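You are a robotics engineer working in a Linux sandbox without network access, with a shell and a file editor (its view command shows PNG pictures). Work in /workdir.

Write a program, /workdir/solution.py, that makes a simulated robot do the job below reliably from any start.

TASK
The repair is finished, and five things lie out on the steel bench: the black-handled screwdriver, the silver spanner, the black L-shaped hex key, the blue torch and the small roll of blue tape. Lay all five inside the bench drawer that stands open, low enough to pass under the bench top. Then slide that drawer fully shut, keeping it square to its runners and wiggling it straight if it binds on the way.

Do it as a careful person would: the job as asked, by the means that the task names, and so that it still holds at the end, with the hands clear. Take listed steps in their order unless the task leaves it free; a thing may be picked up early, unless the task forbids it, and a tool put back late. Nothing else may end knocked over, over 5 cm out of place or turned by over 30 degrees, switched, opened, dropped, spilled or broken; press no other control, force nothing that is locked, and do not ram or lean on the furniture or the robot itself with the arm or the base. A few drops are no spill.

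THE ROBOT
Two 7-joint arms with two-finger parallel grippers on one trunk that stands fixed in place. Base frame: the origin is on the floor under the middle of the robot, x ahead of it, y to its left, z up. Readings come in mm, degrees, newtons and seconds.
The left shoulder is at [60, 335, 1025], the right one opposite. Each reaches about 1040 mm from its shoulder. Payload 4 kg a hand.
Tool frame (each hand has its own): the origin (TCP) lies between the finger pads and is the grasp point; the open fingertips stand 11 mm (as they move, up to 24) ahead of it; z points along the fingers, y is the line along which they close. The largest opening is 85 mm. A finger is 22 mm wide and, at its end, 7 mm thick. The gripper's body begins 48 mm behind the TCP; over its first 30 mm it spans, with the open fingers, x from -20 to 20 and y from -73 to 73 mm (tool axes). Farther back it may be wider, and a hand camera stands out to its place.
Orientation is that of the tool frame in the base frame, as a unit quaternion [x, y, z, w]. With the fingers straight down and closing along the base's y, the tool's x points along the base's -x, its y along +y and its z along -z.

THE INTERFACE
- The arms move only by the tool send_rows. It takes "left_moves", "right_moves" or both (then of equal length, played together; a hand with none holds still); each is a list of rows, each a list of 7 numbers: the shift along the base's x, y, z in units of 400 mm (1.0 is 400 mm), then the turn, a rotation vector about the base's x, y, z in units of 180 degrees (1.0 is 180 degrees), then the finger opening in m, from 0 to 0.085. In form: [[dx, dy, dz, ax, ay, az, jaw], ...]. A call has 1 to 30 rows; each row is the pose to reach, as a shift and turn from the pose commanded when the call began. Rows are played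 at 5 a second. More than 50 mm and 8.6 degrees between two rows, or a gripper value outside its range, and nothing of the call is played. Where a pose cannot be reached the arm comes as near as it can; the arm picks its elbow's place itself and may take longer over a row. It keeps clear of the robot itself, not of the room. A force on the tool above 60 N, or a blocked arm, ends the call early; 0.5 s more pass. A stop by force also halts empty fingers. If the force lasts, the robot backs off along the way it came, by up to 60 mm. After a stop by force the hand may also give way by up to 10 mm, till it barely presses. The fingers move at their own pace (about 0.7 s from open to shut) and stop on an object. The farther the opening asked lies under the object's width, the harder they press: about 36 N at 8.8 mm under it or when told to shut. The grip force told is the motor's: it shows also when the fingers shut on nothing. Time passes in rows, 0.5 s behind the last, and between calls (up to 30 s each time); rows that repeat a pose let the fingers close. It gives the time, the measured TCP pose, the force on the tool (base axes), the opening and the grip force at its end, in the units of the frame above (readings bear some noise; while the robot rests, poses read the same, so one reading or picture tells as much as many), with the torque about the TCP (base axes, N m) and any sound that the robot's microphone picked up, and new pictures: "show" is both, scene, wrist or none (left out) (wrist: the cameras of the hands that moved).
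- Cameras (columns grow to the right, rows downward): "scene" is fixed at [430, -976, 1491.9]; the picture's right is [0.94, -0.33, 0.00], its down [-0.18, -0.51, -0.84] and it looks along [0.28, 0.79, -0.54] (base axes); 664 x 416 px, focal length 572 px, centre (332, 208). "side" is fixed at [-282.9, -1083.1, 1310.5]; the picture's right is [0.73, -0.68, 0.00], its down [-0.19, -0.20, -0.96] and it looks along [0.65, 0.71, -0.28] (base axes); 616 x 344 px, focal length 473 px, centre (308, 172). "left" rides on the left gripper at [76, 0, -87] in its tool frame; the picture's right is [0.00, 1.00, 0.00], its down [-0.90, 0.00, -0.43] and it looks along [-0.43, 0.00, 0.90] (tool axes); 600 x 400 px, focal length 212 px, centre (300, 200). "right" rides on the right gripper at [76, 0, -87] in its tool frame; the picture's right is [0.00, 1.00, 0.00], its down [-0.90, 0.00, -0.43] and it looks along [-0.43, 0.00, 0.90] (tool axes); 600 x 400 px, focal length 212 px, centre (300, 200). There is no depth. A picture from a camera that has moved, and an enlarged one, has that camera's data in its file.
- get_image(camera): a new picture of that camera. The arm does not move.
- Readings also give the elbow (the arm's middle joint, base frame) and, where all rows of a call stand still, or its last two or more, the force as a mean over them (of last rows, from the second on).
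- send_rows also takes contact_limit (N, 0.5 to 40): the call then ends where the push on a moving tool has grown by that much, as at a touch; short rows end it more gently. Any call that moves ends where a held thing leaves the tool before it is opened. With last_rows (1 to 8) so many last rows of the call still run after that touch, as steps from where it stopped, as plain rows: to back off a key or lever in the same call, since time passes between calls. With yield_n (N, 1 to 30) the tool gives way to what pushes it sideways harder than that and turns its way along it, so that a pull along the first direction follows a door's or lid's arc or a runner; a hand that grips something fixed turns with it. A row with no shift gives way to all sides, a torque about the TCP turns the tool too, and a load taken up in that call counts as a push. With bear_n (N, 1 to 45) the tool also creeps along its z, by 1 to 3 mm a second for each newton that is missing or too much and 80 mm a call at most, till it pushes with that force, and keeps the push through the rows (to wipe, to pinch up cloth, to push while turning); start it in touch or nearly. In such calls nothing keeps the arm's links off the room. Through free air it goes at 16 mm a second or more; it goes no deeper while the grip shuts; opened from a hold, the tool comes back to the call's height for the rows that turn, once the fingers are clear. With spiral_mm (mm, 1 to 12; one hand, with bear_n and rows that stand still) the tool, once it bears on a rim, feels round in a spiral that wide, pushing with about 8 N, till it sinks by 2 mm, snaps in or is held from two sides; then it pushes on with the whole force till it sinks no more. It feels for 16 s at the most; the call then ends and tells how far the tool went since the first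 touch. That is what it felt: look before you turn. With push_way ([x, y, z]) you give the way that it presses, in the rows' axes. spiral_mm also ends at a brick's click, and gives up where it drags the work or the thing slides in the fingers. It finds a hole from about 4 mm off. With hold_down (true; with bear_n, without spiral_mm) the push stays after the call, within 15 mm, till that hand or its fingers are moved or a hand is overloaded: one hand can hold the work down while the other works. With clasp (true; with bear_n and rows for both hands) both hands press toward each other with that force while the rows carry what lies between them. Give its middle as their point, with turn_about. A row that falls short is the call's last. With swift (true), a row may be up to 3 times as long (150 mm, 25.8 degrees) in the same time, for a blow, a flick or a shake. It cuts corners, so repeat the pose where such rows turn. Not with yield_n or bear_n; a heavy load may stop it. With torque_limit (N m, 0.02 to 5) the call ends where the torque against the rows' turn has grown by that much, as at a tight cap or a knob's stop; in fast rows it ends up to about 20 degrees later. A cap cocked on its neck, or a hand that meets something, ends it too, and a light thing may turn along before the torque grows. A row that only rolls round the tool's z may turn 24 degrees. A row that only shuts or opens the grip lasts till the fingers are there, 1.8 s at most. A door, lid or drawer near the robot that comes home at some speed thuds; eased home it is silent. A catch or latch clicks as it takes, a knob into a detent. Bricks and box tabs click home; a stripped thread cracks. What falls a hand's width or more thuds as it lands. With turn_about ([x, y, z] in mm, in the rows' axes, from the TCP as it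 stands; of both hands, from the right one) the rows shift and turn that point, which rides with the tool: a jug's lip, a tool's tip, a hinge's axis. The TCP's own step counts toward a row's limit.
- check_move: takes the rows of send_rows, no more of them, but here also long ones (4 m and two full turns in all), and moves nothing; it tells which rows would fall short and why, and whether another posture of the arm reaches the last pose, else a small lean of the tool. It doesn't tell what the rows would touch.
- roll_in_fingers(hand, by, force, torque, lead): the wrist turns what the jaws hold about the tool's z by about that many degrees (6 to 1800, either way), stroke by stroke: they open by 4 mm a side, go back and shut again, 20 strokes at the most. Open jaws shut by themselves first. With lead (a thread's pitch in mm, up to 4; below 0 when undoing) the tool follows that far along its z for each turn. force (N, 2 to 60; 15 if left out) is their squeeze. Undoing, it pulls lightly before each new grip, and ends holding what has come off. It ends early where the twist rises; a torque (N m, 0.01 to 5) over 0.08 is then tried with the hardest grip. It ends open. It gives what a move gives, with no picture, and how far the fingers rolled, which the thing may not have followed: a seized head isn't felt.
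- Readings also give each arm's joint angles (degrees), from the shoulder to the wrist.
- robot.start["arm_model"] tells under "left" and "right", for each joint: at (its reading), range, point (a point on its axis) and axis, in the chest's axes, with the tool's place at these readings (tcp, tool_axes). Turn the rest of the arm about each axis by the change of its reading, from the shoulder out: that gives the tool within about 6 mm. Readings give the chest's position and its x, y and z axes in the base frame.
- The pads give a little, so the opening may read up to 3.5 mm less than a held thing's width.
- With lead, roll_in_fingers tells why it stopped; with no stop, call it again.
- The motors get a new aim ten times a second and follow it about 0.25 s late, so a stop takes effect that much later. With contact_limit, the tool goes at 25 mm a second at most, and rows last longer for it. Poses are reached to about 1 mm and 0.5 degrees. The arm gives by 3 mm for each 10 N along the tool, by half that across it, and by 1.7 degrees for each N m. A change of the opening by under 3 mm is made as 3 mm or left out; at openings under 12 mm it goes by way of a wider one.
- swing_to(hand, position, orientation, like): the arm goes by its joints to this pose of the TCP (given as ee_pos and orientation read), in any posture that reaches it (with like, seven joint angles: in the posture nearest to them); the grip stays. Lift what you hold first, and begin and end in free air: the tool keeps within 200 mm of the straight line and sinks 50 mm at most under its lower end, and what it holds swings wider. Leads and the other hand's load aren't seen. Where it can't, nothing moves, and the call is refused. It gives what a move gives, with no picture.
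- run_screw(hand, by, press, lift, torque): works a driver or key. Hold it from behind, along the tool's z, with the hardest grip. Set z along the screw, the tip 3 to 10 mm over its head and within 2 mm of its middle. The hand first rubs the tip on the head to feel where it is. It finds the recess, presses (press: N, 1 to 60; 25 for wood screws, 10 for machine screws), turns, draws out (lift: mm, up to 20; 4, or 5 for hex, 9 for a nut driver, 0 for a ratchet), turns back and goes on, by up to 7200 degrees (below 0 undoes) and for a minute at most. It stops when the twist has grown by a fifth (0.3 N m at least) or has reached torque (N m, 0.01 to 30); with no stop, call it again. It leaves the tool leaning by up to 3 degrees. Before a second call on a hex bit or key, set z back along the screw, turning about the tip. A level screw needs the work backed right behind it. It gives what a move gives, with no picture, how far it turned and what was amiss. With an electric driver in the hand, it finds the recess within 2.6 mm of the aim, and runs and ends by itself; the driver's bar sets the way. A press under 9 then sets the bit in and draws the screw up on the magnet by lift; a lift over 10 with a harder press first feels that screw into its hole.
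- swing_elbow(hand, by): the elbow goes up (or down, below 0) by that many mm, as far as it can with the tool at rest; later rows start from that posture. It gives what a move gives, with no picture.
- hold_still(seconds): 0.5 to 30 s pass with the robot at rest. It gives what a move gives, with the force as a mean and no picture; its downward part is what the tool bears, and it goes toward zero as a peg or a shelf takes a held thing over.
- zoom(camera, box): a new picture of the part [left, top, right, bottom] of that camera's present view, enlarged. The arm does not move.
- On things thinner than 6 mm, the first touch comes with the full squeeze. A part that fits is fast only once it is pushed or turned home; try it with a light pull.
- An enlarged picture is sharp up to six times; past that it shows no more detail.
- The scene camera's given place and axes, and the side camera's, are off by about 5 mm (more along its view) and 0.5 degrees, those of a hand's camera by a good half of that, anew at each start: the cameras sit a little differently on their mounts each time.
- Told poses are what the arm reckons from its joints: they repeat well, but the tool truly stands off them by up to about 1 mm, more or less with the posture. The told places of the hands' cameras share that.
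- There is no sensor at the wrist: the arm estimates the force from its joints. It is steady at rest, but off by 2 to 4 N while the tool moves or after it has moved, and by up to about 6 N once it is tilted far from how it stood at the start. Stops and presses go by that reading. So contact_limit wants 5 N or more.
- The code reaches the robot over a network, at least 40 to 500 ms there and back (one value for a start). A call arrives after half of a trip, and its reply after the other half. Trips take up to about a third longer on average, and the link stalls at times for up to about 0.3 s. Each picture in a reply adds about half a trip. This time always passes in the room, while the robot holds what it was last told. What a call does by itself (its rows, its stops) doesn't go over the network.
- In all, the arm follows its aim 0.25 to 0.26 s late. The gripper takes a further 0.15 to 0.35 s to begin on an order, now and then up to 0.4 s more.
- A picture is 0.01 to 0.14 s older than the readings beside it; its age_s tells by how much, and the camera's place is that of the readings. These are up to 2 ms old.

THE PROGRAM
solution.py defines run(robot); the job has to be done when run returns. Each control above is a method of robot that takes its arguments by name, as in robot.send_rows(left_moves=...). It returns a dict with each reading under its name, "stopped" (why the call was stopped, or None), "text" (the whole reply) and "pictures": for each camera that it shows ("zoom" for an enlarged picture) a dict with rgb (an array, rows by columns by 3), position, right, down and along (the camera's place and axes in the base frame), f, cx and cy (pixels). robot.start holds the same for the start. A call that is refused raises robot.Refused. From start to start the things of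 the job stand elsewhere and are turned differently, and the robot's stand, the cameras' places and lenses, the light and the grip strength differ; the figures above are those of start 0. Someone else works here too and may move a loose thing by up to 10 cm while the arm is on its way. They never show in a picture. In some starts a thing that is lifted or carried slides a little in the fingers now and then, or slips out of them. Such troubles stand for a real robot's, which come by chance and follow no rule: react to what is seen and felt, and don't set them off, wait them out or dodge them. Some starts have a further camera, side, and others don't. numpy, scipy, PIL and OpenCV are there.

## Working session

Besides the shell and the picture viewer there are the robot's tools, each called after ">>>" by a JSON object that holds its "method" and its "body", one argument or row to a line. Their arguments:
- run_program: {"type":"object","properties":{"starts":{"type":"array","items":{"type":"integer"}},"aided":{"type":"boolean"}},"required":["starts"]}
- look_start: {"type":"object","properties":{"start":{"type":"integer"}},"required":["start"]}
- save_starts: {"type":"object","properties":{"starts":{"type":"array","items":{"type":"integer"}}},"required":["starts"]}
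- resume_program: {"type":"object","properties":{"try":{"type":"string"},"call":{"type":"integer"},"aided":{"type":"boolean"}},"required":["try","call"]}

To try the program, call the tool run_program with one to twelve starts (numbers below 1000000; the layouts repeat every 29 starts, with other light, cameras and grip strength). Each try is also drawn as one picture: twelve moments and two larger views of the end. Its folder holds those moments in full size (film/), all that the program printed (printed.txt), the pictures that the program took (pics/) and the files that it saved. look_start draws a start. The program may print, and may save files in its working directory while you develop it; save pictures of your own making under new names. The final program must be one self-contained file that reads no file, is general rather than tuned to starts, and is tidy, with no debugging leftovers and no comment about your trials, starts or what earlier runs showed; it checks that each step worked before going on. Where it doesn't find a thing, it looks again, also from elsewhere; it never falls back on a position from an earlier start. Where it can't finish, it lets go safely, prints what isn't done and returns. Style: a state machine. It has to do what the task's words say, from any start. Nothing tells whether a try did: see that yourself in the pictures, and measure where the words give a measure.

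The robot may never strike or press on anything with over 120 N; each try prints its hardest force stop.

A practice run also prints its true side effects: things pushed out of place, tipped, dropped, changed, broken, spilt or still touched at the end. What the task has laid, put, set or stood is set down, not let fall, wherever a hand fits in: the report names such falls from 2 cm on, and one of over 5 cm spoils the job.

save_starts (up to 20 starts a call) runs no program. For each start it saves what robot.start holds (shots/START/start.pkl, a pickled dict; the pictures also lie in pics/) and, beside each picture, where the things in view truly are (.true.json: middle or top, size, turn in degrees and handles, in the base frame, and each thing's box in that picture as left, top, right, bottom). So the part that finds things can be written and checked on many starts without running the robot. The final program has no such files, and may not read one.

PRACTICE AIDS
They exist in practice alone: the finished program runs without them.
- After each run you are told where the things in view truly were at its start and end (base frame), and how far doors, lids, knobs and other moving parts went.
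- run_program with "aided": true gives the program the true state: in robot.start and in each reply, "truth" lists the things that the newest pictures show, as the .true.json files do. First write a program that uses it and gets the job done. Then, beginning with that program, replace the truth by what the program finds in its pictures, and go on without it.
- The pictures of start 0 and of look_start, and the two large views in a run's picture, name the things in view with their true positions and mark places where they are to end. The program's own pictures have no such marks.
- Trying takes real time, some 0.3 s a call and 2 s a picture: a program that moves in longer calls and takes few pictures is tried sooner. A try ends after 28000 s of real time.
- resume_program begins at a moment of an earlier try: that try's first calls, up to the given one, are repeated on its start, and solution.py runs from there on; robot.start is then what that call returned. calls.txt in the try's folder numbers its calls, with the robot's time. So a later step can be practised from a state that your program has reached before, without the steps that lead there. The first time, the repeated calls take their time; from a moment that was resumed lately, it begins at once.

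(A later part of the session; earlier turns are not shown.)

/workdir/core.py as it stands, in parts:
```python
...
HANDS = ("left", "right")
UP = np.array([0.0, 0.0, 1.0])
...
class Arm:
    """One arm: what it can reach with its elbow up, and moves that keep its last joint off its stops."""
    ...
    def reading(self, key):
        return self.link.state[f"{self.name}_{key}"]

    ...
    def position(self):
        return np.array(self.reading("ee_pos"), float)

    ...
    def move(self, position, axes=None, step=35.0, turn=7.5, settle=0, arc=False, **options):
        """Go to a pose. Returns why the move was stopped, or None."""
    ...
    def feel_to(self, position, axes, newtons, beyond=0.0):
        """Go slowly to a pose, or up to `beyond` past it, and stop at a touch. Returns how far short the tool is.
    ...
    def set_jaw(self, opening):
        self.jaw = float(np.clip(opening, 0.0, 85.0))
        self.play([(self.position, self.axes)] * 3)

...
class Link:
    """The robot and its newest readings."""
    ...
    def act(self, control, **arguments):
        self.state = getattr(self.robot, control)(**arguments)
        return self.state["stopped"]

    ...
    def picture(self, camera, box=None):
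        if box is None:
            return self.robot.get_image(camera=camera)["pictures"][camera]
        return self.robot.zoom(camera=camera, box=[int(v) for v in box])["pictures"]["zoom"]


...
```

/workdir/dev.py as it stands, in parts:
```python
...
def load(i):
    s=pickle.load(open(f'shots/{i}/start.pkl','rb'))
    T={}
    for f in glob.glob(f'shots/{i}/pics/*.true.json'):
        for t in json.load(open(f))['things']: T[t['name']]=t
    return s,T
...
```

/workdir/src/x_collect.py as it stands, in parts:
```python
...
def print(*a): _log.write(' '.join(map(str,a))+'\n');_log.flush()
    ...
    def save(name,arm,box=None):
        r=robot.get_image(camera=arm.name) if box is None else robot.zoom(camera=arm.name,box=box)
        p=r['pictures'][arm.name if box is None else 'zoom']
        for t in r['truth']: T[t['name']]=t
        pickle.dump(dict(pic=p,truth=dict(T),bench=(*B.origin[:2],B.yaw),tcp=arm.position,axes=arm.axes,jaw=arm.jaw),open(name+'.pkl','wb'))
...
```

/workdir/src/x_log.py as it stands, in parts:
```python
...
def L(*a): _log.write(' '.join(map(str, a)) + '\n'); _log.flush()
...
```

```bash
cd /workdir; cat show.sh; sh show.sh 012_start13 62 135
```

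```text
# show.sh rundir from to
awk -v a=$2 -v b=$3 '{ if ($1 ~ /^[0-9]+$/) n=$1; if (n>=a && n<=b) print }' runs/$1/log.txt | sed 's/send_//; s/  */ /g; s/; the commanded.*//' | cut -c1-${4:-170}
 62 t147 l 6 [-76.7 24.1 905. ] w 23.9 F [-0.6, 0.5, 1.1] q3 -35.8 
STATE confirm spanner
 63 t149 l 3 [-109.8 9.5 986.2] w 85.1 F [-0.4, -0.1, 0.5] q3 -38.4 
 64 get_image
 SEEN to 0.91 [ 286. -185.] [-2. 3.] | ta 0.75 [ 52. 256.] [ 2. -2.] | he 0.96 [ 106. -250.] [4. 3.] | sc* 0.94 [-125. -89.] [ 7. -1.] | sp* 0.71 [-76. 20.] [-4. 2.]
STATE choose spanner
STATE inspect hex key
 65 t153 l 14 [ 61.6 435.8 1016.5] w 85.1 F [-0.7, 2.5, 1.4] q3 -15.0 
 66 t158 l 14 [-206.8 797.1 1043.5] w 85.1 F [-0.5, -0.5, 1.8] q3 10.9 
 67 t163 r 19 [ 90.9 -224.5 942.1] w 85.1 F [-1.4, 0.1, -2.3] q3 -15.4 
 68 get_image
 SEEN to 0.55 [ 288. -184.] [-1. 5.] | ta 0.75 [ 52. 256.] [ 2. -2.] | he 0.93 [ 112. -250.] [ 1. -2.] | sc* 0.94 [-125. -89.] [ 7. -1.] | sp* 0.71 [-76. 20.] [-4. 2.]
 GRIP right hold 8.0 turn 0.0 pitch 0 roll 0 open 30.0 firm True gap 99 pos [ 102.2 -263.8 824.3] place [ -58. -138. 642.] -90
STATE approach hex key
 69 t164 r 2 [ 102.2 -262.8 904.7] w 85.1 F [-1.4, -1.0, -0.8] q3 -15.9 
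 70 t166 r 3 [ 102.3 -264.4 869. ] w 85.1 F [0.3, -0.5, -2.5] q3 -15.0 
 71 get_image
 REFIT 0.92 [-0.7 1. ] 0.1
STATE grasp hex key
 72 t168 r 3 [ 102.4 -264.4 869.3] w 30.4 F [0.2, -0.5, -2.5] q3 -15.1 
 73 t170 r 8 6.0 [ 101.9 -263.9 831.6] w 30.4 F [0.4, -1.1, -0.5] q3 -13.9 
 74 t172 r 7 6.0 [ 102.9 -264.1 824.4] w 30.4 F [-0.5, 0.2, -1.4] q3 -13.5 row 7 (right hand): TOUCH 
 75 t174 r 3 [ 103.1 -264. 824.9] w 7.6 F [-0.3, 0.8, -0.6] q3 -13.6 
STATE carry hex key
 76 t176 r 4 [ 102.3 -262.7 854.6] w 7.6 F [1.0, 0.0, -0.7] q3 -13.9 
 77 t178 r 9 [ 100.8 -203.2 855.7] w 0.0 F [0.0, -0.8, -3.5] q3 -13.1 row 5 (right hand): the held thing left the tool 
STATE recover hex key
 78 t179 r 3 [ 100.9 -203.3 855.6] w 16.7 F [-0.6, -1.1, -3.9] q3 -13.2 
 79 t181 r 4 [ 101.1 -203. 895.6] w 16.7 F [0.7, -0.8, -1.9] q3 -13.5 
 80 t182 r 1 [ 100.5 -203. 905.3] w 16.7 F [0.2, 0.2, -1.7] q3 -13.5 
 81 t183 r 3 [ 93.6 -189.4 1007.4] w 85.1 F [-0.6, 0.4, -2.4] q3 -13.6 
 82 get_image
 SEEN to 0.92 [ 298. -185.] [10. 4.] | ta 0.75 [ 52. 256.] [ 2. -2.] | he 0.93 [ 168. -201.] [ 3. -2.] | sc* 0.94 [-125. -89.] [ 7. -1.] | sp* 0.71 [-76. 20.] [-4. 2.]
STATE survey hex key
 SEEN to 0.92 [ 298. -185.] [10. 4.] | ta 0.75 [ 52. 256.] [ 2. -2.] | he 0.93 [ 168. -201.] [ 3. -2.] | sc* 0.94 [-125. -89.] [ 7. -1.] | sp* 0.71 [-76. 20.] [-4. 2.]
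STATE choose hex key
STATE inspect hex key
 83 t189 r 20 [ 165.6 -230.5 941.1] w 85.1 F [-1.0, -0.6, -0.6] q3 -45.3 
 84 t191 swing r 0 [ 165.2 -230.3 940.7] w 85.1 F [-1.5, 1.0, -1.9] q3 -18.1 
 85 get_image
 SEEN to 0.91 [ 296. -191.] [ 8. -2.] | ta 0.75 [ 52. 256.] [ 2. -2.] | he 0.95 [ 165. -206.] [-2. 1.] | sc* 0.94 [-125. -89.] [ 7. -1.] | sp* 0.71 [-76. 20.] [-4. 2.]
 GRIP right hold 8.0 turn 180.0 pitch 0 roll 0 open 30.0 firm True gap 15 pos [ 149. -212.2 824.3] place [ -58. -138. 642.] -90
STATE approach hex key
 86 t193 r 2 [ 149.2 -213. 905. ] w 85.1 F [-1.6, 0.0, -2.7] q3 -18.2 
 87 t194 r 3 [ 149.2 -212.3 869.5] w 85.1 F [-0.9, 0.4, -1.5] q3 -17.3 
 88 get_image
 REFIT 0.94 [0.3 0. ] 0.3
STATE grasp hex key
 89 t197 r 3 [ 149.1 -212.5 869.8] w 30.4 F [-0.9, 0.4, -1.7] q3 -17.4 
 90 t199 r 8 6.0 [ 148.4 -212.2 831.2] w 30.4 F [0.9, -0.6, -2.7] q3 -16.8 
 91 t201 r 7 6.0 [ 149.1 -212.4 824.3] w 30.4 F [-1.3, -0.1, -0.3] q3 -16.9 row 7 (right hand): TOUCH 
 92 t203 r 3 [ 149.4 -212.4 825.2] w 7.6 F [-0.2, 0.6, 0.4] q3 -17.0 
STATE carry hex key
 93 t205 r 7 [ 149. -212.1 885.4] w 0.0 F [-1.6, -0.4, -2.4] q3 -17.9 row 7 (right hand): the held thing left the tool 
STATE recover hex key
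 94 t206 r 3 [ 149. -212. 885.1] w 16.7 F [-1.6, -0.5, -2.6] q3 -17.9 
 95 t208 r 4 [ 148.9 -212.3 925.7] w 16.7 F [0.1, -0.4, -3.7] q3 -18.5 
 96 t210 r 3 [ 147.6 -227.7 1006.9] w 85.1 F [-1.1, 0.1, -0.6] q3 -19.2 
 97 get_image
 SEEN to 0.92 [ 295. -191.] [ 7. -2.] | ta 0.75 [ 52. 256.] [ 2. -2.] | he 0.95 [ 82. -190.] [-2. 3.] | sc* 0.94 [-125. -89.] [ 7. -1.] | sp* 0.71 [-76. 20.] [-4. 2.]
STATE survey hex key
 SEEN to 0.92 [ 295. -191.] [ 7. -2.] | ta 0.75 [ 52. 256.] [ 2. -2.] | he 0.95 [ 82. -190.] [-2. 3.] | sc* 0.94 [-125. -89.] [ 7. -1.] | sp* 0.71 [-76. 20.] [-4. 2.]
STATE choose hex key
STATE inspect hex key
 98 t212 r 3 [ 76. -219.8 942.2] w 85.1 F [-2.1, 1.6, -0.7] q3 -18.4 
 99 get_image
 SEEN to 0.56 [ 275. -189.] [-12. -2.] | ta 0.75 [ 52. 256.] [ 2. -2.] | he 0.94 [ 82. -189.] [-2. 3.] | sc* 0.94 [-125. -89.] [ 7. -1.] | sp* 0.71 [-76. 20.] [-4. 2.]
 GRIP right hold 8.0 turn 180.0 pitch 0 roll 0 open 30.0 firm True gap 99 pos [ 94.6 -200.3 824.3] place [ -88. -138. 642.] -90
STATE approach hex key
 100 t214 r 2 [ 95.1 -199.2 903.6] w 85.1 F [0.3, 0.6, 1.1] q3 -17.6 
 101 t215 r 3 [ 93.3 -200.7 869.7] w 85.1 F [-0.9, 0.0, -2.5] q3 -17.0 
 102 get_image
 REFIT 0.94 [ 0.3 -0. ] 0.0
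STATE grasp hex key
 103 t218 r 3 [ 93.3 -200.7 869.9] w 30.4 F [-0.9, -0.1, -2.6] q3 -17.0 
 104 t220 r 8 6.0 [ 95. -200.3 831.8] w 30.4 F [0.2, 0.4, -1.4] q3 -16.1 
 105 t222 r 7 6.0 [ 95. -200.2 824.2] w 30.4 F [-0.2, -0.4, -0.3] q3 -15.9 row 7 (right hand): TOUCH 
 106 t224 r 3 [ 95.3 -199.9 825.1] w 7.6 F [1.4, -0.5, -0.1] q3 -15.9 
STATE carry hex key
 107 t225 r 4 [ 94.7 -200.8 855.9] w 7.6 F [-0.2, -0.6, -3.6] q3 -16.7 
 108 t227 r 5 [ 99.6 -129.4 855.5] w 0.0 F [-1.9, -0.8, -1.6] q3 -16.4 row 5 (right hand): the held thing left the tool 
STATE recover hex key
 109 t229 r 3 [ 99.6 -129.5 855.6] w 16.7 F [-1.9, -0.7, -1.6] q3 -16.4 
 110 t230 r 4 [ 99.5 -129.6 896.2] w 16.7 F [0.1, 0.7, -3.3] q3 -17.3 
 111 t231 r 1 [ 98.8 -129.9 904.5] w 16.7 F [-0.4, 0.8, -2.4] q3 -17.4 
 112 t233 r 3 [ 96.6 -144.3 1007.1] w 85.1 F [-2.6, 0.7, -1.0] q3 -18.5 
 113 get_image
 SEEN to 0.85 [ 297. -193.] [10. -4.] | ta 0.75 [ 52. 256.] [ 2. -2.] | he 0.95 [ 65. -111.] [-2. 3.] | sc* 0.94 [-125. -89.] [ 7. -1.] | sp* 0.71 [-76. 20.] [-4. 2.]
STATE survey hex key
 SEEN to 0.85 [ 297. -193.] [10. -4.] | ta 0.75 [ 52. 256.] [ 2. -2.] | he 0.95 [ 65. -111.] [-2. 3.] | sc* 0.94 [-125. -89.] [ 7. -1.] | sp* 0.71 [-76. 20.] [-4. 2.]
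STATE choose hex key
STATE inspect hex key
 114 t235 r 3 [ 54.6 -139.8 940.8] w 85.1 F [-0.6, 0.4, -1.2] q3 -16.9 
 115 get_image
 SEEN to 0.85 [ 297. -193.] [10. -4.] | ta 0.75 [ 52. 256.] [ 2. -2.] | he 0.93 [ 65. -111.] [-2. 2.] | sc* 0.94 [-125. -89.] [ 7. -1.] | sp* 0.71 [-76. 20.] [-4. 2.]
 GRIP right hold 8.0 turn 180.0 pitch 0 roll 0 open 30.0 firm True gap 99 pos [ 76.5 -123.4 824.3] place [ -88. -138. 642.] -90
STATE approach hex key
 116 t237 r 2 [ 77.3 -122.7 905.9] w 85.1 F [1.1, -0.9, -2.5] q3 -16.1 
 117 t238 r 3 [ 76.2 -123.5 868.5] w 85.1 F [-0.6, 0.5, -2.4] q3 -15.5 
 118 get_image
 REFIT 0.94 [ 1.9 -0.4] -0.3
STATE grasp hex key
 119 t241 r 3 [ 76.3 -123.6 869. ] w 30.0 F [-0.4, -0.1, -2.2] q3 -15.5 
 120 t243 r 8 6.0 [ 76.3 -123.3 832. ] w 30.0 F [0.4, 0.8, 0.1] q3 -14.5 
 121 t245 r 7 6.0 [ 76.5 -123.6 824.3] w 30.0 F [-1.8, 0.6, -0.7] q3 -14.6 row 7 (right hand): TOUCH 
 122 t247 r 3 [ 76.9 -123.5 825. ] w 7.6 F [-1.3, -0.1, 0.2] q3 -14.6 
STATE carry hex key
 123 t248 r 4 [ 76.5 -123.4 855.7] w 7.6 F [-2.0, 0.4, -4.4] q3 -15.4 
 124 t249 r 2 [ 99.7 -123.4 855.8] w 7.6 F [-2.5, -0.5, -1.9] q3 -14.9 
 125 t250 r 1 [ 99.8 -129.6 856.5] w 7.6 F [-1.2, 0.8, -1.1] q3 -15.0 
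 126 t252 r 4 [ 100.4 -130.4 856.2] w 7.6 F [-0.3, 0.7, -1.2] q3 -20.4 
 127 t254 r 11 [ -74. -146. 857.2] w 7.6 F [0.5, -1.2, -3.0] q3 -22.8 
STATE set_down hex key
 128 t259 r 19 8.0 [ -73. -146.2 763.2] w 7.6 F [-0.8, 1.8, -1.6] q3 -14.4 
 129 t263 r 19 8.0 [ -73.2 -145.8 671.4] w 7.6 F [-2.0, 0.8, -2.7] q3 -3.5 
 130 t265 r 6 8.0 [ -73.8 -146.2 663.9] w 7.6 F [-1.4, 0.8, 0.7] q3 -2.5 
 131 t267 r 3 [ -73.8 -146.2 664. ] w 16.7 F [-1.0, 1.0, -0.8] q3 -2.6 
 132 t268 r 4 [ -74.6 -146.2 703.8] w 16.7 F [-1.2, 1.2, -2.7] q3 -6.7 
 133 t270 r 6 [ -74.7 -146.6 905. ] w 16.7 F [0.0, -0.5, -2.1] q3 -26.5 
STATE confirm hex key
 134 t272 r 5 [-109.4 -9. 985.9] w 85.1 F [1.6, 0.6, -1.7] q3 -30.5 
 135 get_image
 SEEN to 0.85 [ 297. -193.] [10. -4.] | ta 0.75 [ 52. 256.] [ 2. -2.] | sc* 0.93 [-129. -96.] [-0. 2.] | sp* 0.68 [-78. 11.] [ 5. -1.] | he* 0.97 [ -91. -140.] [-4. 3.]
STATE choose hex key
STATE inspect tape
```

```bash
cd /workdir; sh show.sh 012_start17 55 145
```

```text
 55 t127 r 3 [-73.8 104.2 665.7] w 23.7 F [0.2, 0.1, 0.6] q3 -20.5 
 56 t128 r 4 [-74.2 104. 705.6] w 23.7 F [0.3, 0.6, 0.0] q3 -20.8 
 57 t130 r 6 [-75.2 105. 905.1] w 23.7 F [-0.1, -0.2, -0.7] q3 -21.8 
STATE confirm spanner
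 58 t132 r 5 [-109.5 -11.4 986.8] w 85.3 F [-0.7, -0.9, -0.2] q3 -22.2 
 59 get_image
 SEEN to 0.78 [ 303. -152.] [-1. 5.] | ta 0.76 [316. 177.] [-3. 2.] | he 0.95 [ 93. -187.] [-1. -2.] | sc* 0.83 [-129. 88.] [ 3. -3.] | sp* 0.49 [-78. 100.] [-0. -3.]
STATE choose spanner
STATE inspect hex key
 60 t138 r 20 [ 65.9 -164.6 939.3] w 85.3 F [0.7, -0.6, 0.3] q3 5.0 
 61 get_image
 SEEN to 0.58 [ 287. -166.] [20. 1.] | ta 0.76 [316. 177.] [-3. 2.] | he 0.90 [ 95. -186.] [-1. -3.] | sc* 0.83 [-129. 88.] [ 3. -3.] | sp* 0.49 [-78. 100.] [-0. -3.]
 GRIP right hold 8.0 turn 0.0 pitch 0 roll 4 open 30.0 firm True gap 99 pos [ 85. -201.6 825.2] place [ -90. -138. 642.] 90
STATE approach hex key
 62 t140 r 2 [ 82.3 -203. 905.6] w 85.3 F [-1.0, 0.2, 0.3] q3 4.3 
 63 t141 r 3 [ 82.5 -203.9 869.7] w 85.3 F [0.6, -0.3, 0.4] q3 4.2 
 64 get_image
 REFIT 0.93 [ 0.5 -0. ] 0.2
STATE grasp hex key
 65 t143 r 3 [ 82.2 -203.6 869.7] w 29.9 F [1.1, 0.3, -0.5] q3 4.4 
 66 t145 r 8 6.0 [ 84.1 -202.2 832.9] w 29.9 F [-0.1, -1.1, 0.1] q3 4.3 
 67 t147 r 7 6.0 [ 85.9 -201.7 825. ] w 29.9 F [-0.3, -1.0, 4.4] q3 4.2 
 68 t149 r 3 [ 85.8 -201.4 824.9] w 7.3 F [-1.5, -0.5, 5.3] q3 4.2 
STATE carry hex key
 69 t150 r 4 [ 84.9 -201.7 853.8] w 0.0 F [-0.6, 0.3, 0.3] q3 4.2 row 4 (right hand): the held thing left the tool 
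STATE recover hex key
 70 t152 r 3 [ 84.9 -201.6 853.8] w 16.9 F [-0.6, 0.2, 0.7] q3 4.2 
 71 t154 r 4 [ 85.1 -201.6 894.5] w 16.9 F [-0.2, -0.5, -0.1] q3 4.4 
 72 t154 r 1 [ 84.8 -201.5 903.5] w 16.9 F [0.5, 1.0, -0.6] q3 4.4 
 73 t156 r 4 [ 58.7 -192.8 1007.1] w 85.3 F [0.5, -0.3, 0.1] q3 5.3 
 74 get_image
 SEEN to 0.75 [ 298. -153.] [3. 1.] | ta 0.76 [316. 177.] [-3. 2.] | he 0.88 [ 99. -182.] [-1. -3.] | sc* 0.83 [-129. 88.] [ 3. -3.] | sp* 0.49 [-78. 100.] [-0. -3.]
STATE survey hex key
 SEEN to 0.75 [ 298. -153.] [3. 1.] | ta 0.76 [316. 177.] [-3. 2.] | he 0.88 [ 99. -182.] [-1. -3.] | sc* 0.83 [-129. 88.] [ 3. -3.] | sp* 0.49 [-78. 100.] [-0. -3.]
STATE choose hex key
STATE inspect hex key
 75 t159 r 3 [ 71.1 -161.3 940.5] w 85.3 F [-1.2, 1.2, -0.1] q3 5.2 
 76 get_image
 SEEN to 0.66 [ 293. -158.] [10. 0.] | ta 0.76 [316. 177.] [-3. 2.] | he 0.88 [ 99. -182.] [-0. -3.] | sc* 0.83 [-129. 88.] [ 3. -3.] | sp* 0.49 [-78. 100.] [-0. -3.]
 GRIP right hold 8.0 turn 0.0 pitch 10 roll 0 open 30.0 firm True gap 99 pos [ 88.9 -193.4 825.7] place [ -90. -138. 642.] 90
STATE approach hex key
 77 t161 r 2 [ 83.6 -186. 904.1] w 85.3 F [0.2, 1.5, 1.2] q3 9.7 
 78 t162 r 3 [ 85. -187.7 870.2] w 85.3 F [-0.3, 0.7, -0.4] q3 9.8 
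 79 get_image
 REFIT 0.94 [1.5 0. ] -0.1
STATE grasp hex key
 80 t164 r 3 [ 84.9 -187.7 869.9] w 30.4 F [-0.4, 0.7, -0.2] q3 9.8 
 81 t167 r 8 6.0 [ 88.4 -192.3 833.2] w 30.4 F [0.3, -0.3, 0.4] q3 9.7 
 82 t169 r 7 6.0 [ 88.7 -194.1 825. ] w 30.4 F [-1.7, -1.7, 3.8] q3 9.6 
 83 t171 r 3 [ 89.4 -193.4 826.9] w 6.5 F [-2.4, -1.9, 7.2] q3 9.7 
STATE carry hex key
 84 t173 r 4 [ 88.3 -194. 852.7] w 0.0 F [0.3, -0.3, 0.0] q3 9.7 
STATE recover hex key
 85 t174 r 3 [ 88.3 -193.9 852.9] w 16.9 F [-0.1, -0.3, -0.7] q3 9.7 
 86 t176 r 4 [ 88.3 -194.5 893.3] w 16.9 F [-0.1, 0.8, -0.1] q3 9.8 
 87 t177 r 1 [ 85.5 -194.7 904.6] w 16.9 F [-0.7, -0.3, -0.6] q3 9.8 
 88 t178 r 4 [ 45.2 -190.7 1003.3] w 84.8 F [-0.1, 0.5, 0.2] q3 5.6 
 89 get_image
 SEEN to 0.76 [ 298. -154.] [4. 2.] | ta 0.76 [316. 177.] [-3. 2.] | he 0.90 [ 104. -159.] [-2. -2.] | sc* 0.83 [-129. 88.] [ 3. -3.] | sp* 0.49 [-78. 100.] [-0. -3.]
STATE survey hex key
 SEEN to 0.76 [ 298. -154.] [4. 2.] | ta 0.76 [316. 177.] [-3. 2.] | he 0.90 [ 104. -159.] [-2. -2.] | sc* 0.83 [-129. 88.] [ 3. -3.] | sp* 0.49 [-78. 100.] [-0. -3.]
STATE choose hex key
STATE inspect hex key
 90 t181 r 4 [ 67.5 -145.8 939.7] w 84.8 F [-0.2, -0.8, 1.2] q3 2.2 
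 91 get_image
 SEEN to 0.76 [ 298. -154.] [4. 2.] | ta 0.76 [316. 177.] [-3. 2.] | he 0.92 [ 104. -157.] [-1. -3.] | sc* 0.83 [-129. 88.] [ 3. -3.] | sp* 0.49 [-78. 100.] [-0. -3.]
 GRIP right hold 8.0 turn 0.0 pitch 10 roll 0 open 30.0 firm True gap 99 pos [ 98.8 -171.9 825.7] place [ -90. -138. 642.] 90
STATE approach hex key
 92 t183 r 2 [ 92.7 -167.4 904.4] w 84.8 F [0.0, -0.4, 1.0] q3 6.3 
 93 t184 r 3 [ 92. -167.8 869.9] w 84.8 F [0.1, -0.1, 1.6] q3 6.1 
 94 get_image
 REFIT 0.93 [ 1.1 -0.4] -0.3
STATE grasp hex key
 95 t187 r 3 [ 91.9 -168. 869.8] w 29.9 F [-0.1, -0.5, 0.6] q3 6.1 
 96 t189 r 8 6.0 [ 97.5 -170.9 833.6] w 29.9 F [0.3, -0.2, 1.0] q3 6.2 
 97 t191 r 8 6.0 [ 99.6 -171.8 825.2] w 29.9 F [-1.4, 0.7, 3.9] q3 6.3 
 98 t193 r 3 [ 101. -172. 831.3] w 0.0 F [-0.3, 0.0, 1.4] q3 6.2 row 3 (right hand): the held thing left the tool 
 99 t195 r 3 [ 101.1 -171.9 831.3] w 29.9 F [0.3, 0.8, 0.8] q3 6.2 
 100 t196 r 3 [ 92.8 -167.7 870.2] w 29.9 F [0.9, -0.2, 0.4] q3 6.4 
STATE inspect hex key
 101 t197 r 1 [ 92.4 -167.9 904.1] w 29.9 F [-0.8, 0.9, -1.5] q3 6.5 
 102 t199 r 2 [ 67.5 -144.5 940.2] w 85.3 F [-0.5, -0.2, -1.7] q3 2.6 
 103 get_image
 SEEN to 0.76 [ 298. -154.] [4. 2.] | ta 0.76 [316. 177.] [-3. 2.] | he 0.91 [ 98. -164.] [-1. -4.] | sc* 0.83 [-129. 88.] [ 3. -3.] | sp* 0.49 [-78. 100.] [-0. -3.]
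 GRIP right hold 8.0 turn 180.0 pitch -10 roll 0 open 30.0 firm True gap 99 pos [ 94.1 -179.3 825.7] place [ -60. -138. 642.] -90
STATE approach hex key
 104 t203 r 13 [ 77.9 -160.2 922.3] w 85.3 F [-0.2, 0.2, 0.2] q3 -6.9 
 105 t206 r 12 [ 87.3 -174.7 904.3] w 85.3 F [-0.3, 0.8, -0.2] q3 -16.1 
 106 t207 r 3 [ 87.5 -176. 869.5] w 85.3 F [-0.2, -0.8, 1.0] q3 -15.9 
 107 get_image
 REFIT 0.95 [-4.1 -5.7] 0.2
STATE grasp hex key
 108 t209 r 3 [ 87.4 -175.6 870. ] w 29.9 F [-0.2, -0.2, 0.3] q3 -15.9 
 109 t212 r 8 6.0 [ 92.8 -179. 833.1] w 29.9 F [-0.9, -0.7, 1.0] q3 -15.8 
 110 t214 r 7 6.0 [ 94.7 -179. 825.1] w 29.9 F [-1.1, 0.2, 5.0] q3 -15.6 
 111 t220 r 3 [ 95.5 -179.7 825.9] w 6.5 F [0.7, -0.9, 5.3] q3 -15.7 
STATE carry hex key
 112 t221 r 4 [ 93.2 -179.4 853.9] w 6.5 F [0.4, 0.1, -0.8] q3 -15.9 
 113 t223 r 4 [ 97.1 -131.5 857.5] w 6.5 F [-0.6, -0.9, 0.4] q3 -15.2 
 114 t226 r 11 [ 47.5 -152.7 857.7] w 6.5 F [1.2, -0.9, -0.6] q3 -8.5 
 115 t228 r 8 [ -74.3 -142.2 858.6] w 6.5 F [0.8, -0.4, -0.4] q3 -9.6 
STATE set_down hex key
 116 t232 r 19 8.0 [ -74.5 -142.3 764.3] w 6.5 F [0.4, 2.0, 0.9] q3 -8.8 
 117 t237 r 19 8.0 [ -74.4 -142.3 673. ] w 6.5 F [-0.6, 0.8, 0.5] q3 -7.2 
 118 t238 r 6 8.0 [ -73.6 -141.2 667.3] w 6.5 F [-0.7, -0.9, 4.0] q3 -7.3 
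 119 t240 r 3 [ -74.9 -141.7 665. ] w 16.9 F [-0.3, -0.2, 1.2] q3 -7.2 
 120 t241 r 4 [ -74.6 -141.8 704.8] w 16.9 F [-0.4, 0.0, 1.5] q3 -7.9 
 121 t244 r 6 [ -74.6 -141.4 904.8] w 16.9 F [0.5, 0.4, -0.4] q3 -10.7 
STATE confirm hex key
 122 t246 r 5 [-109.5 -10.1 986.4] w 85.3 F [-1.1, -0.4, -0.8] q3 -14.7 
 123 get_image
 SEEN to 0.76 [ 298. -154.] [4. 2.] | ta 0.76 [316. 177.] [-3. 2.] | sc* 0.84 [-128. 88.] [ 3. -3.] | sp* 0.49 [-78. 99.] [ 0. -3.] | he* 0.88 [ -62. -133.] [3. 2.]
STATE choose hex key
STATE inspect tape
 124 t251 r 17 [ -84.8 -530.6 1017.1] w 85.3 F [-0.4, 0.2, 0.4] q3 3.1 
 125 t256 r 16 [-408. -804.4 1043.9] w 85.3 F [-0.3, -0.1, 0.0] q3 25.7 
 126 t260 l 16 [-36.7 595.3 983.1] w 85.3 F [1.7, -0.3, -0.1] q3 -9.4 
 127 t264 l 16 [221.5 184.5 922.5] w 85.3 F [2.1, -0.4, 0.8] q3 -6.7 
 128 get_image
 SEEN to 0.76 [ 298. -154.] [4. 2.] | ta 0.91 [316. 179.] [-2. 0.] | sc* 0.84 [-128. 88.] [ 3. -3.] | sp* 0.49 [-78. 99.] [ 0. -3.] | he* 0.88 [ -62. -133.] [3. 2.]
 GRIP left hold 0.0 turn 0.0 pitch 40 roll 0 open 85.0 firm False gap 99 pos [305.5 179.2 823.1] place [ 90. 230. 817.] 0
STATE approach tape
 129 t265 l 2 [276.8 179. 905. ] w 85.3 F [0.6, -0.5, -0.9] q3 -1.1 
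 130 t267 l 3 [276.4 179.7 856.9] w 85.3 F [1.6, -1.8, -0.1] q3 0.0 
 131 get_image
 REFIT 0.92 [-0.5 -0.3] 0.0
STATE grasp tape
 132 t268 l 3 [276.3 179.6 857. ] w 85.3 F [1.6, -1.9, 0.0] q3 -0.1 
 133 t270 l 8 6.0 [300.7 179.8 829.7] w 85.3 F [1.6, -1.1, 0.1] q3 -1.1 
 134 t272 l 6 6.0 [305.7 178.8 823.1] w 85.3 F [1.1, -1.2, -0.7] q3 -1.2 
 135 t274 l 3 [305.7 178.9 823.2] w 60.8 F [1.1, -1.1, -0.6] q3 -1.2 
STATE carry tape
 136 t275 l 4 [305. 178.8 854.6] w 60.8 F [0.4, -0.9, -1.1] q3 -1.5 
 137 t279 l 15 [ 79.6 230. 855.3] w 49.7 F [0.7, -2.0, -0.7] q3 7.4 row 15 (left hand): the held thing left the tool 
 138 t281 l 1 [ 79.7 230. 855.5] w 0.0 F [1.3, -0.2, -0.9] q3 6.3 
STATE recover tape
 139 t283 l 3 [ 79.7 229.8 855.5] w 72.0 F [1.3, -0.4, -0.9] q3 6.3 
 140 t285 l 4 [ 79.3 230.4 895.4] w 72.0 F [1.2, -0.7, 0.4] q3 4.4 
 141 t286 l 1 [ 79.8 230.1 905.3] w 72.0 F [0.2, -1.9, -1.6] q3 4.0 
 142 t288 l 6 [ 79.5 230.4 905.7] w 85.3 F [-0.2, -1.5, 0.6] q3 -5.8 
 143 t289 l 3 [ 45.7 231.6 1003.5] w 85.3 F [0.8, -1.3, 1.8] q3 -6.4 
 144 get_image
 SEEN to 0.76 [ 298. -154.] [4. 2.] | ta 0.91 [102. 232.] [-2. 1.] | sc* 0.84 [-128. 88.] [ 3. -3.] | sp* 0.49 [-78. 99.] [ 0. -3.] | he* 0.88 [ -62. -133.] [3. 2.]
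STATE survey tape
 SEEN to 0.76 [ 298. -154.] [4. 2.] | ta 0.91 [102. 232.] [-2. 1.] | sc* 0.84 [-128. 88.] [ 3. -3.] | sp* 0.49 [-78. 99.] [ 0. -3.] | he* 0.88 [ -62. -133.] [3. 2.]
STATE choose tape
STATE inspect tape
 145 t292 l 2 [ 72.1 232.2 956.6] w 85.3 F [0.8, -0.6, -0.2] q3 -5.5 
```

```bash
cd /workdir; cat > slips.py <<'E'
import sys,glob,re,collections
tot=collections.Counter();sl=collections.Counter()
rows=[]
for pat in sys.argv[2:]:
  for d in sorted(glob.glob(f'runs/{pat}*/')):
    try: L=open(d+'log.txt').read().split('\n')
    except: continue
    g='';last=''
    for i,l in enumerate(L):
        if 'GRIP' in l: g=l
        if l.startswith('STATE carry'):
            n=l.split(' ',2)[2]
            nxt=[x for x in L[i+1:] if x.startswith('STATE')][:2]
            slip=any('recover' in x for x in nxt)
            tot[n]+=1; sl[n]+=slip
            if n.startswith(sys.argv[1]):
                m=re.search(r'(\[.*?\]) w (\S+) F (\[.*?\])',L[i-1]); t0=re.search(r' t(\d+)',L[i-1])[1]
                j=[k for k in range(i+1,len(L)) if L[k].startswith('STATE')][0]
                t1=re.search(r' t(\d+)',L[j-1])[1]
                print(d[5:],'SLIP' if slip else '    ',int(t1)-int(t0),m[1],m[2],m[3],re.search(r'hold.*open',g)[0] if g else '')
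print(tot,sl)
E
python3 slips.py he 009 010 011 012
```

```text
009_start0/      15 [ 124.6 -268.1  827. ] 7.6 [0.9, 0.6, 2.6] hold 8.0 turn 0.0 pitch -10 roll 0 open
010_start0/      8 [ 123.7 -270.7  825.6] 7.6 [-1.3, 1.2, 5.0] hold 8.0 turn 180.0 pitch 10 roll 0 open
010_start1/      7 [ 262.6 -248.3  824.6] 7.5 [-1.5, 1.9, 6.1] hold 8.0 turn 180.0 pitch 0 roll -4 open
010_start2/      8 [ 105.9 -288.1  824.6] 7.8 [-0.5, 0.4, 6.7] hold 8.0 turn 0.0 pitch 0 roll 0 open
010_start3/      8 [ 259.2 -206.2  824.3] 7.1 [1.1, 0.6, 1.1] hold 8.0 turn 180.0 pitch 0 roll 0 open
010_start4/ SLIP 13 [  87.4 -334.4  823.4] 7.5 [-1.0, 1.8, 4.4] hold 8.0 turn 0.0 pitch 0 roll 0 open
010_start5/      7 [  29.  -273.8  824. ] 7.6 [-1.0, 0.4, 6.1] hold 8.0 turn 180.0 pitch 0 roll 0 open
011_start0/      15 [ 121.9 -272.9  825.5] 7.6 [0.0, 1.8, 5.4] hold 8.0 turn 180.0 pitch 10 roll 0 open
011_start10/ SLIP 6 [ 240.6 -199.1  826.5] 7.0 [0.3, -1.5, 7.5] hold -10.0 turn 0.0 pitch 20 roll 0 open
011_start10/      11 [  33.2 -102.   824.1] 7.8 [-0.2, 0.7, 3.7] hold 8.0 turn 180.0 pitch 0 roll 0 open
011_start11/      12 [ 113.9 -274.9  824.3] 7.7 [-1.3, -0.1, 5.7] hold 8.0 turn 0.0 pitch 0 roll 0 open
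011_start12/      8 [ 257.5 -311.7  823.8] 7.6 [1.0, 1.5, 5.2] hold 8.0 turn 180.0 pitch 0 roll 0 open
011_start6/      13 [ 147.7 -301.3  824.4] 7.6 [1.0, 0.3, 1.8] hold 8.0 turn 180.0 pitch 0 roll 0 open
011_start7/      10 [  43.5 -306.4  824.4] 7.7 [-1.9, -3.7, 7.0] hold 8.0 turn 0.0 pitch 0 roll 0 open
011_start8/ SLIP 10 [ 222.  -318.2  824.7] 7.6 [0.5, -1.2, 3.4] hold 8.0 turn 0.0 pitch 0 roll 0 open
011_start8/      7 [ 109.6 -130.6  824.6] 7.6 [-0.7, 2.0, 5.4] hold 8.0 turn 180.0 pitch 0 roll 0 open
011_start9/      8 [  58.9 -149.9  825.1] 7.2 [0.2, -0.7, 0.4] hold 8.0 turn 0.0 pitch 0 roll 0 open
012_start13/ SLIP 4 [ 103.1 -264.   824.9] 7.6 [-0.3, 0.8, -0.6] hold 8.0 turn 0.0 pitch 0 roll 0 open
012_start13/ SLIP 2 [ 149.4 -212.4  825.2] 7.6 [-0.2, 0.6, 0.4] hold 8.0 turn 180.0 pitch 0 roll 0 open
012_start13/ SLIP 3 [  95.3 -199.9  825.1] 7.6 [1.4, -0.5, -0.1] hold 8.0 turn 180.0 pitch 0 roll 0 open
012_start13/      7 [  76.9 -123.5  825. ] 7.6 [-1.3, -0.1, 0.2] hold 8.0 turn 180.0 pitch 0 roll 0 open
012_start14/      11 [  54.2 -276.3  824.2] 7.5 [1.8, 3.5, 3.9] hold 8.0 turn 180.0 pitch 0 roll 0 open
012_start17/ SLIP 1 [  85.8 -201.4  824.9] 7.3 [-1.5, -0.5, 5.3] hold 8.0 turn 0.0 pitch 0 roll 4 open
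012_start17/ SLIP 2 [  89.4 -193.4  826.9] 6.5 [-2.4, -1.9, 7.2] hold 8.0 turn 0.0 pitch 10 roll 0 open
012_start17/      8 [  95.5 -179.7  825.9] 6.5 [0.7, -0.9, 5.3] hold 8.0 turn 180.0 pitch -10 roll 0 open
012_start18/      10 [ 159.1 -201.3  826.2] 7.1 [-0.5, 2.4, 6.0] hold 8.0 turn 180.0 pitch 10 roll 0 open
012_start6/      14 [ 147.5 -301.1  824.5] 7.6 [-1.1, 0.0, 2.4] hold 8.0 turn 180.0 pitch 0 roll 0 open
012_start9/ SLIP 9 [  58.9 -148.8  825. ] 7.2 [1.1, 0.4, 1.6] hold 8.0 turn 0.0 pitch 0 roll 0 open
012_start9/      7 [114.  138.6 824.7] 7.2 [-1.1, -1.8, 5.7] hold 8.0 turn 0.0 pitch 0 roll 0 open
Counter({'torch': 32, 'hex key': 29, 'screwdriver': 25, 'tape': 25, 'spanner': 22}) Counter({'hex key': 9, 'screwdriver': 4, 'torch': 3, 'spanner': 2, 'tape': 2})
```

```bash
cd /workdir; python3 - <<'E'
import json,glob
f=glob.glob('shots/0/pics/*scene*.true.json')+glob.glob('shots/0/*.true.json')
print(f)
for t in json.load(open(f[0])) if isinstance(json.load(open(f[0])),list) else json.load(open(f[0])).values():
    if isinstance(t,dict) and t.get('name') in('hex key','spanner'): print(t)
    elif isinstance(t,list):
        for u in t:
            if u.get('name') in('hex key','spanner'): print(u)
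E
cat runs/012_start17/calls.txt | sed -n 64,72p | cut -c1-300; ls runs/012_start17 runs/012_start17/film | head -60
```

```text
['shots/0/pics/000_scene.true.json']
{'name': 'hex key', 'centre': [772.0, -339.0, 803.0], 'size': [95.0, 36.0, 6.0], 'yaw': 117.0, 'tilt': 0, 'foot_top_z': [800.0, 806.0], 'handles': [[789.0, -341.0, 803.0]], 'box': [369, 300, 426, 328]}
{'name': 'spanner', 'centre': [707.0, 35.0, 804.0], 'size': [174.0, 30.0, 9.0], 'yaw': -60.0, 'tilt': 1, 'foot_top_z': [798.0, 809.0], 'handles': [[707.0, 34.0, 804.0]], 'box': [269, 192, 330, 227]}
64 140.8 s get_image
65 142.9 s send_rows
66 145.1 s send_rows
67 147.1 s send_rows
68 148.9 s send_rows
69 150.4 s send_rows
70 152.2 s send_rows
71 153.6 s send_rows
72 154.4 s send_rows
runs/012_start17:
calls.txt
film
film.png
log.txt
p004_find_bench.pkl
p007_find_bench.pkl
p009_survey.pkl
p011_survey.pkl
p013_inspect.pkl
p016_approach.pkl
p033_confirm.pkl
p039_inspect.pkl
p042_approach.pkl
p059_confirm.pkl
p061_inspect.pkl
p064_approach.pkl
p074_recover.pkl
p076_inspect.pkl
p079_approach.pkl
p089_recover.pkl
p091_inspect.pkl
p094_approach.pkl
p103_inspect.pkl
p107_approach.pkl
p123_confirm.pkl
p128_inspect.pkl
p131_approach.pkl
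p144_recover.pkl
p146_inspect.pkl
p149_approach.pkl
p165_confirm.pkl
p170_inspect.pkl
p173_approach.pkl
p187_inspect.pkl
p190_approach.pkl
p208_confirm.pkl
p211_take_stock.pkl
pics
printed.txt
solution.py

runs/012_start17/film:
00_0s.png
01_29s.png
02_55s.png
03_81s.png
04_106s.png
05_138s.png
06_171s.png
07_220s.png
08_274s.png
09_344s.png
10_427s.png
11_505s.png
```

```bash
cd /workdir; python3 - <<'E'
import pickle,glob
for d in sorted(glob.glob('runs/0[01][0-9]_start*/')):
    fs=sorted(glob.glob(d+'p*.pkl'))
    if not any('recover' in f for f in fs): continue
    prev=None
    for f in fs:
        o=pickle.load(open(f,'rb'))
        if not isinstance(o,dict) or 'truth' not in o: break
        if 'recover' in f and prev:
            n={'screwdriver':'cross screwdriver','tape':'insulating tape'}.get(o['name'],o['name'])
            a,b=prev['truth'].get(n),o['truth'].get(n)
            if a and b: print(f[5:],n,a['centre'],a['yaw'],a.get('tilt'),'->',b['centre'],b['yaw'],b.get('tilt'),b.get('upside_down',''), set(b)-set(a))
        prev=o
E
```

```text
010_start4/p103_recover.pkl hex key [589.0, -316.0, 803.0] 6.0 0 -> [421.0, 142.0, 642.0] 90.0 0  set()
010_start4/p123_recover.pkl insulating tape [765.0, 22.0, 809.0] 127.0 0 -> [702.0, -37.0, 809.0] 118.0 0  set()
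010_start4/p126_recover.pkl insulating tape [702.0, -37.0, 809.0] 118.0 0 -> [702.0, -37.0, 809.0] 118.0 0  set()
010_start4/p128_recover.pkl insulating tape [702.0, -37.0, 809.0] 118.0 0 -> [702.0, -37.0, 809.0] 118.0 0  set()
011_start10/p025_recover.pkl cross screwdriver [785.0, 334.0, 815.0] -25.0 0 -> [782.0, 329.0, 815.0] -24.0 22  set()
011_start10/p094_recover.pkl hex key [737.0, -129.0, 803.0] 93.0 0 -> [537.0, -68.0, 803.0] 127.0 0  set()
011_start10/p097_recover.pkl hex key [537.0, -68.0, 803.0] 127.0 0 -> [537.0, -68.0, 803.0] 127.0 0  set()
011_start10/p099_recover.pkl hex key [537.0, -68.0, 803.0] 127.0 0 -> [537.0, -68.0, 803.0] 127.0 0  set()
011_start11/p031_recover.pkl cross screwdriver [822.0, 402.0, 815.0] 117.0 0 -> [723.0, 281.0, 815.0] 120.0 0  set()
011_start11/p045_recover.pkl cross screwdriver [723.0, 281.0, 815.0] 120.0 0 -> [721.0, 279.0, 815.0] 118.0 0  set()
011_start6/p051_recover.pkl spanner [521.0, -138.0, 804.0] 87.0 1 -> [522.0, -133.0, 804.0] 88.0 1  set()
011_start8/p073_recover.pkl hex key [723.0, -301.0, 803.0] 3.0 0 -> [640.0, -128.0, 803.0] -116.0 0  set()
011_start8/p076_recover.pkl hex key [640.0, -128.0, 803.0] -116.0 0 -> [640.0, -128.0, 803.0] -116.0 0  set()
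011_start8/p078_recover.pkl hex key [640.0, -128.0, 803.0] -116.0 0 -> [640.0, -128.0, 803.0] -116.0 0  set()
011_start8/p140_recover.pkl torch [740.0, -62.0, 822.0] -112.0 0 -> [689.0, -4.0, 822.0] -108.0 36  set()
011_start8/p143_recover.pkl torch [689.0, -4.0, 822.0] -108.0 36 -> [689.0, -4.0, 822.0] -108.0 36  set()
011_start8/p145_recover.pkl torch [689.0, -4.0, 822.0] -108.0 36 -> [689.0, -4.0, 822.0] -108.0 36  set()
011_start9/p027_recover.pkl cross screwdriver [391.0, 747.0, 815.0] 116.0 0 -> [464.0, 649.0, 815.0] 119.0 22  set()
012_start13/p082_recover.pkl hex key [570.0, -299.0, 803.0] -62.0 0 -> [626.0, -251.0, 803.0] -95.0 0  set()
012_start13/p097_recover.pkl hex key [626.0, -251.0, 803.0] -95.0 0 -> [545.0, -235.0, 803.0] -102.0 180  set()
012_start13/p113_recover.pkl hex key [545.0, -235.0, 803.0] -102.0 180 -> [528.0, -157.0, 803.0] -110.0 180  set()
012_start14/p155_recover.pkl torch [808.0, -243.0, 822.0] 176.0 0 -> [787.0, -162.0, 821.0] -134.0 36  set()
012_start14/p170_recover.pkl torch [787.0, -162.0, 821.0] -134.0 36 -> [787.0, -160.0, 821.0] -134.0 36  set()
012_start17/p074_recover.pkl hex key [753.0, -133.0, 803.0] -57.0 0 -> [758.0, -129.0, 803.0] -55.0 0  set()
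012_start17/p089_recover.pkl hex key [758.0, -129.0, 803.0] -55.0 0 -> [763.0, -105.0, 803.0] -33.0 0  set()
012_start17/p144_recover.pkl insulating tape [974.0, 234.0, 809.0] -139.0 0 -> [760.0, 287.0, 809.0] -127.0 0  set()
012_start6/p080_recover.pkl spanner [536.0, -203.0, 804.0] 87.0 1 -> [502.0, -30.0, 804.0] 91.0 1  set()
012_start9/p088_recover.pkl hex key [683.0, 349.0, 803.0] -10.0 0 -> [518.0, 589.0, 803.0] -20.0 0  set()
```

```bash
cd /workdir; grep -n -A8 "STATE approach hex" runs/012_start18/log.txt | cut -c1-150; grep -n -A22 "STATE approach hex" runs/012_start9/log.txt | head -24 | cut -c1-150
cat > x1.py <<'E'

import pickle
np.set_printoptions(suppress=True)
def run(robot):
    link=Link(robot); arm=min((Arm(link,n) for n in HANDS),key=lambda a:a.position[2])
    axes=arm.axes; pos=arm.position+45*axes[:,2]
    def key(z=False):
        o=robot.get_image(camera=arm.name)
        t=[t for t in o['truth'] if t['name']=='hex key']
        if not t: return None
        t=t[0]; return ((np.array(t['handles'][0])-arm.position)@arm.axes).round(1),t['tilt'],t['foot_top_z']
    for k,jaw in enumerate((0.0,5.0)):
        arm.set_jaw(30); s=arm.feel_to(pos,axes,6.0,4.0)
        print('touch',arm.position,arm.force,key())
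        arm.set_jaw(jaw); print('jaw',jaw,arm.position,arm.reading('width'),arm.reading('grip_force'),arm.force,key())
        pickle.dump(link.picture(arm.name,[250,200,350,300]),open(f'z{k}a.pkl','wb'))
        arm.move(pos+30*UP,axes,step=10)
        for i in range(8):
            st=link.act('hold_still',seconds=3.0)
            print(i,link.state['time_s'],arm.reading('width'),arm.reading('grip_force'),key(),st)
            if arm.reading('width')<1: return
        pickle.dump(link.picture(arm.name,[250,200,350,300]),open(f'z{k}b.pkl','wb'))
        arm.feel_to(pos,axes,8.0); arm.set_jaw(20); arm.move(pos-45*axes[:,2],axes)
E
cat core.py x1.py > solution.py
```

```text
92:STATE approach hex key
93-   62 t135 send_ r 2  [ 149.4 -203.3  904.3] w 85.2 F [0.4, 1.2, 1.6] q3 -16.1  
94-   63 t137 send_ r 3  [ 151.1 -203.1  870.3] w 85.2 F [0.2, 1.5, 1.9] q3 -15.7  
95-   64 get_image
96-  REFIT 0.95 [-0.7  0.4] -0.1
97-STATE grasp hex key
98-   65 t139 send_ r 3  [ 151.1 -203.6  870.3] w 30.4 F [0.6, 1.4, 1.4] q3 -15.7  
99-   66 t142 send_ r 8 6.0 [ 156.2 -202.8  833.8] w 30.4 F [-0.6, 1.1, -1.2] q3 -17.6  
100-   67 t144 send_ r 8 6.0 [ 158.3 -202.1  825.1] w 30.7 F [-1.5, 0.8, 3.6] q3 -17.1  
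112:STATE approach hex key
113-   73 t151 send_ l 2  [  59.3 -148.5  904.2] w 85.2 F [-1.0, 0.3, -1.5] q3 -19.9  
114-   74 t152 send_ l 3  [  59.2 -148.6  869.7] w 85.2 F [1.3, 0.9, -1.3] q3 -19.4  
115-   75 get_image
116-  REFIT 0.94 [-0.  -0.8] 0.0
117-STATE grasp hex key
118-   76 t154 send_ l 3  [  59.2 -148.7  869.9] w 30.0 F [1.0, -0.5, -1.3] q3 -19.1  
119-   77 t156 send_ l 8 6.0 [  59.  -148.4  832.2] w 30.0 F [-0.1, -1.3, 0.2] q3 -18.5  
120-   78 t158 send_ l 7 6.0 [  58.9 -148.6  824.3] w 30.4 F [-0.8, -0.3, 0.4] q3 -18.6 row 7 (left hand): TOUCH 
121-   79 t160 send_ l 3  [  58.9 -148.8  825. ] w 7.2 F [1.1, 0.4, 1.6] q3 -18.6  
122-STATE carry hex key
123-   80 t162 send_ l 4  [  58.7 -149.5  854.9] w 7.2 F [-0.5, 0.9, -1.4] q3 -18.5  
124-   81 t164 send_ l 3  [ 100.6 -147.5  855.6] w 7.2 F [-0.6, -1.0, -1.7] q3 -18.2  
125-   82 t168 send_ l 18  [ 99.1 128.6 856.9] w 7.2 F [0.6, -0.4, -1.4] q3 -21.2  
126-   83 t169 send_ l 6  [100.7 129.8 856.8] w 0.0 F [-0.3, 1.0, -1.5] q3 -25.7 row 4 (left hand): the held thing left the tool 
127-STATE recover hex key
128-   84 t170 send_ l 3  [100.7 129.9 856.7] w 16.8 F [-0.2, 0.6, -1.2] q3 -25.7  
129-   85 t172 send_ l 4  [100.6 130.2 896.7] w 16.8 F [0.7, 0.8, -2.6] q3 -26.8  
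130-   86 t173 send_ l 1  [100.9 130.2 905.7] w 16.8 F [-0.3, 0.9, -1.4] q3 -26.9  
131-   87 t174 send_ l 3  [  95.6  145.  1006.5] w 85.2 F [1.1, 0.7, -1.3] q3 -28.4  
132-   88 get_image
133-  SEEN to 0.90 [ 232. -263.] [ 3. -4.] | ta 0.91 [314. -24.] [ 6. -3.] | he 0.94 [125. 152.] [ 8. -4.] | sc* 0.95 [-122.  -84.] [12. -3.] | sp* 0.
134-STATE survey hex key
--
```

>>> {"method": "resume_program", "body": {
  "try": "012_start18",
  "call": 64,
  "aided": true
}}

```text
start 18: the program ran to its end; ended at 229 s after 58 calls; force stops 0; side effects: none; picture: runs/013_start18/film.png
truly, at the start (base frame, mm): hex key middle [788.0, -210.0, 803.0], turned -170.0 degrees; inside of the right bench drawer top [620.0, 2.0, 639.0], turned -90.0 degrees; cross screwdriver middle [677.0, 232.0, 815.0], turned 83.0 degrees; spanner middle [708.0, -54.0, 804.0], turned 80.0 degrees; insulating tape middle [970.0, 88.0, 809.0], turned 162.0 degrees; torch middle [949.0, -213.0, 822.0], turned 154.0 degrees; right bench drawer middle [518.0, 2.0, 673.0], slid to 260.0 (shut 0.0, open 340.0)
truly, at the end (base frame, mm): hex key middle [784.0, -213.0, 803.0], turned -172.0 degrees; inside of the right bench drawer top [620.0, 2.0, 639.0], turned -90.0 degrees; cross screwdriver middle [483.0, 95.0, 654.0], turned 92.0 degrees; spanner middle [537.0, 108.0, 643.0], turned 91.0 degrees; insulating tape middle [970.0, 88.0, 809.0], turned 162.0 degrees; torch middle [949.0, -213.0, 822.0], turned 154.0 degrees; right bench drawer middle [518.0, 2.0, 673.0], slid to 260.0 (shut 0.0, open 340.0)
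truly, parts that move: right bench drawer slides from 0 (shut) to 340 (open) mm: 260 at the start, 260 to 260 on the way, 260 at the end
touch [ 771.2 -199.1  825.1] [-1.8  1.3  3.6] (array([20.2, -0.6, 25.9]), 0, [800.0, 806.0])
jaw 0.0 [ 771.5 -197.2  825.7] 7.8 26.9 [0.05 2.98 4.41] (array([19.6,  0.3, 26.5]), 0, [800.0, 806.0])
0 150.7 6.8 26.3 (array([18.5,  1.2, 28.3]), 16, [816.0, 833.0]) None
1 154.3 6.8 26.7 (array([18.6,  1.1, 28.3]), 16, [815.0, 833.0]) None
2 158.0 6.8 26.6 (array([18.6,  1.1, 28.3]), 16, [815.0, 833.0]) None
3 161.7 6.8 26.4 (array([18.5,  1.2, 28.3]), 16, [815.0, 833.0]) None
4 165.3 6.8 26.3 (array([18.6,  1.1, 28.3]), 16, [815.0, 833.0]) None
5 169.0 6.8 26.5 (array([18.6,  1.1, 28.3]), 16, [815.0, 833.0]) None
6 172.6 6.8 26.1 (array([18.6,  1.1, 28.3]), 16, [815.0, 833.0]) None
7 176.3 6.8 26.8 (array([18.6,  1.1, 28.3]), 17, [815.0, 834.0]) None
touch [ 772.  -198.7  825. ] [-1.9  1.6  5.4] (array([17.9,  1.4, 25.6]), 0, [800.0, 806.0])
jaw 5.0 [ 772.9 -197.6  825.8] 7.8 22.0 [-1.35  2.01  6.28] (array([17.1,  0.3, 26.2]), 0, [800.0, 806.0])
0 196.0 6.8 20.0 (array([15.8,  1.5, 27.2]), 16, [815.0, 833.0]) None
1 199.6 6.8 20.6 (array([15.8,  1.5, 27.2]), 16, [815.0, 833.0]) None
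2 203.3 6.8 20.3 (array([15.8,  1.5, 27.2]), 17, [815.0, 833.0]) None
3 207.0 6.8 19.8 (array([15.8,  1.5, 27.3]), 17, [815.0, 833.0]) None
4 210.6 6.8 20.0 (array([15.8,  1.5, 27.3]), 17, [815.0, 833.0]) None
5 214.3 6.8 20.6 (array([15.8,  1.5, 27.3]), 17, [815.0, 833.0]) None
6 217.9 6.8 20.6 (array([15.8,  1.5, 27.3]), 17, [814.0, 833.0]) None
7 221.6 6.8 19.8 (array([15.8,  1.5, 27.3]), 17, [814.0, 833.0]) None
```

```bash
cd /workdir; python3 - <<'E'
import pickle,numpy as np
from PIL import Image
ims=[pickle.load(open(f'runs/013_start18/z0{k}.pkl','rb'))['rgb'] for k in 'ab']
print(ims[0].shape)
im=np.hstack(ims).astype(float)/255
Image.fromarray((255*im**0.55).astype(np.uint8)).save('v/a.png')
E
```

```text
(400, 600, 3)
```

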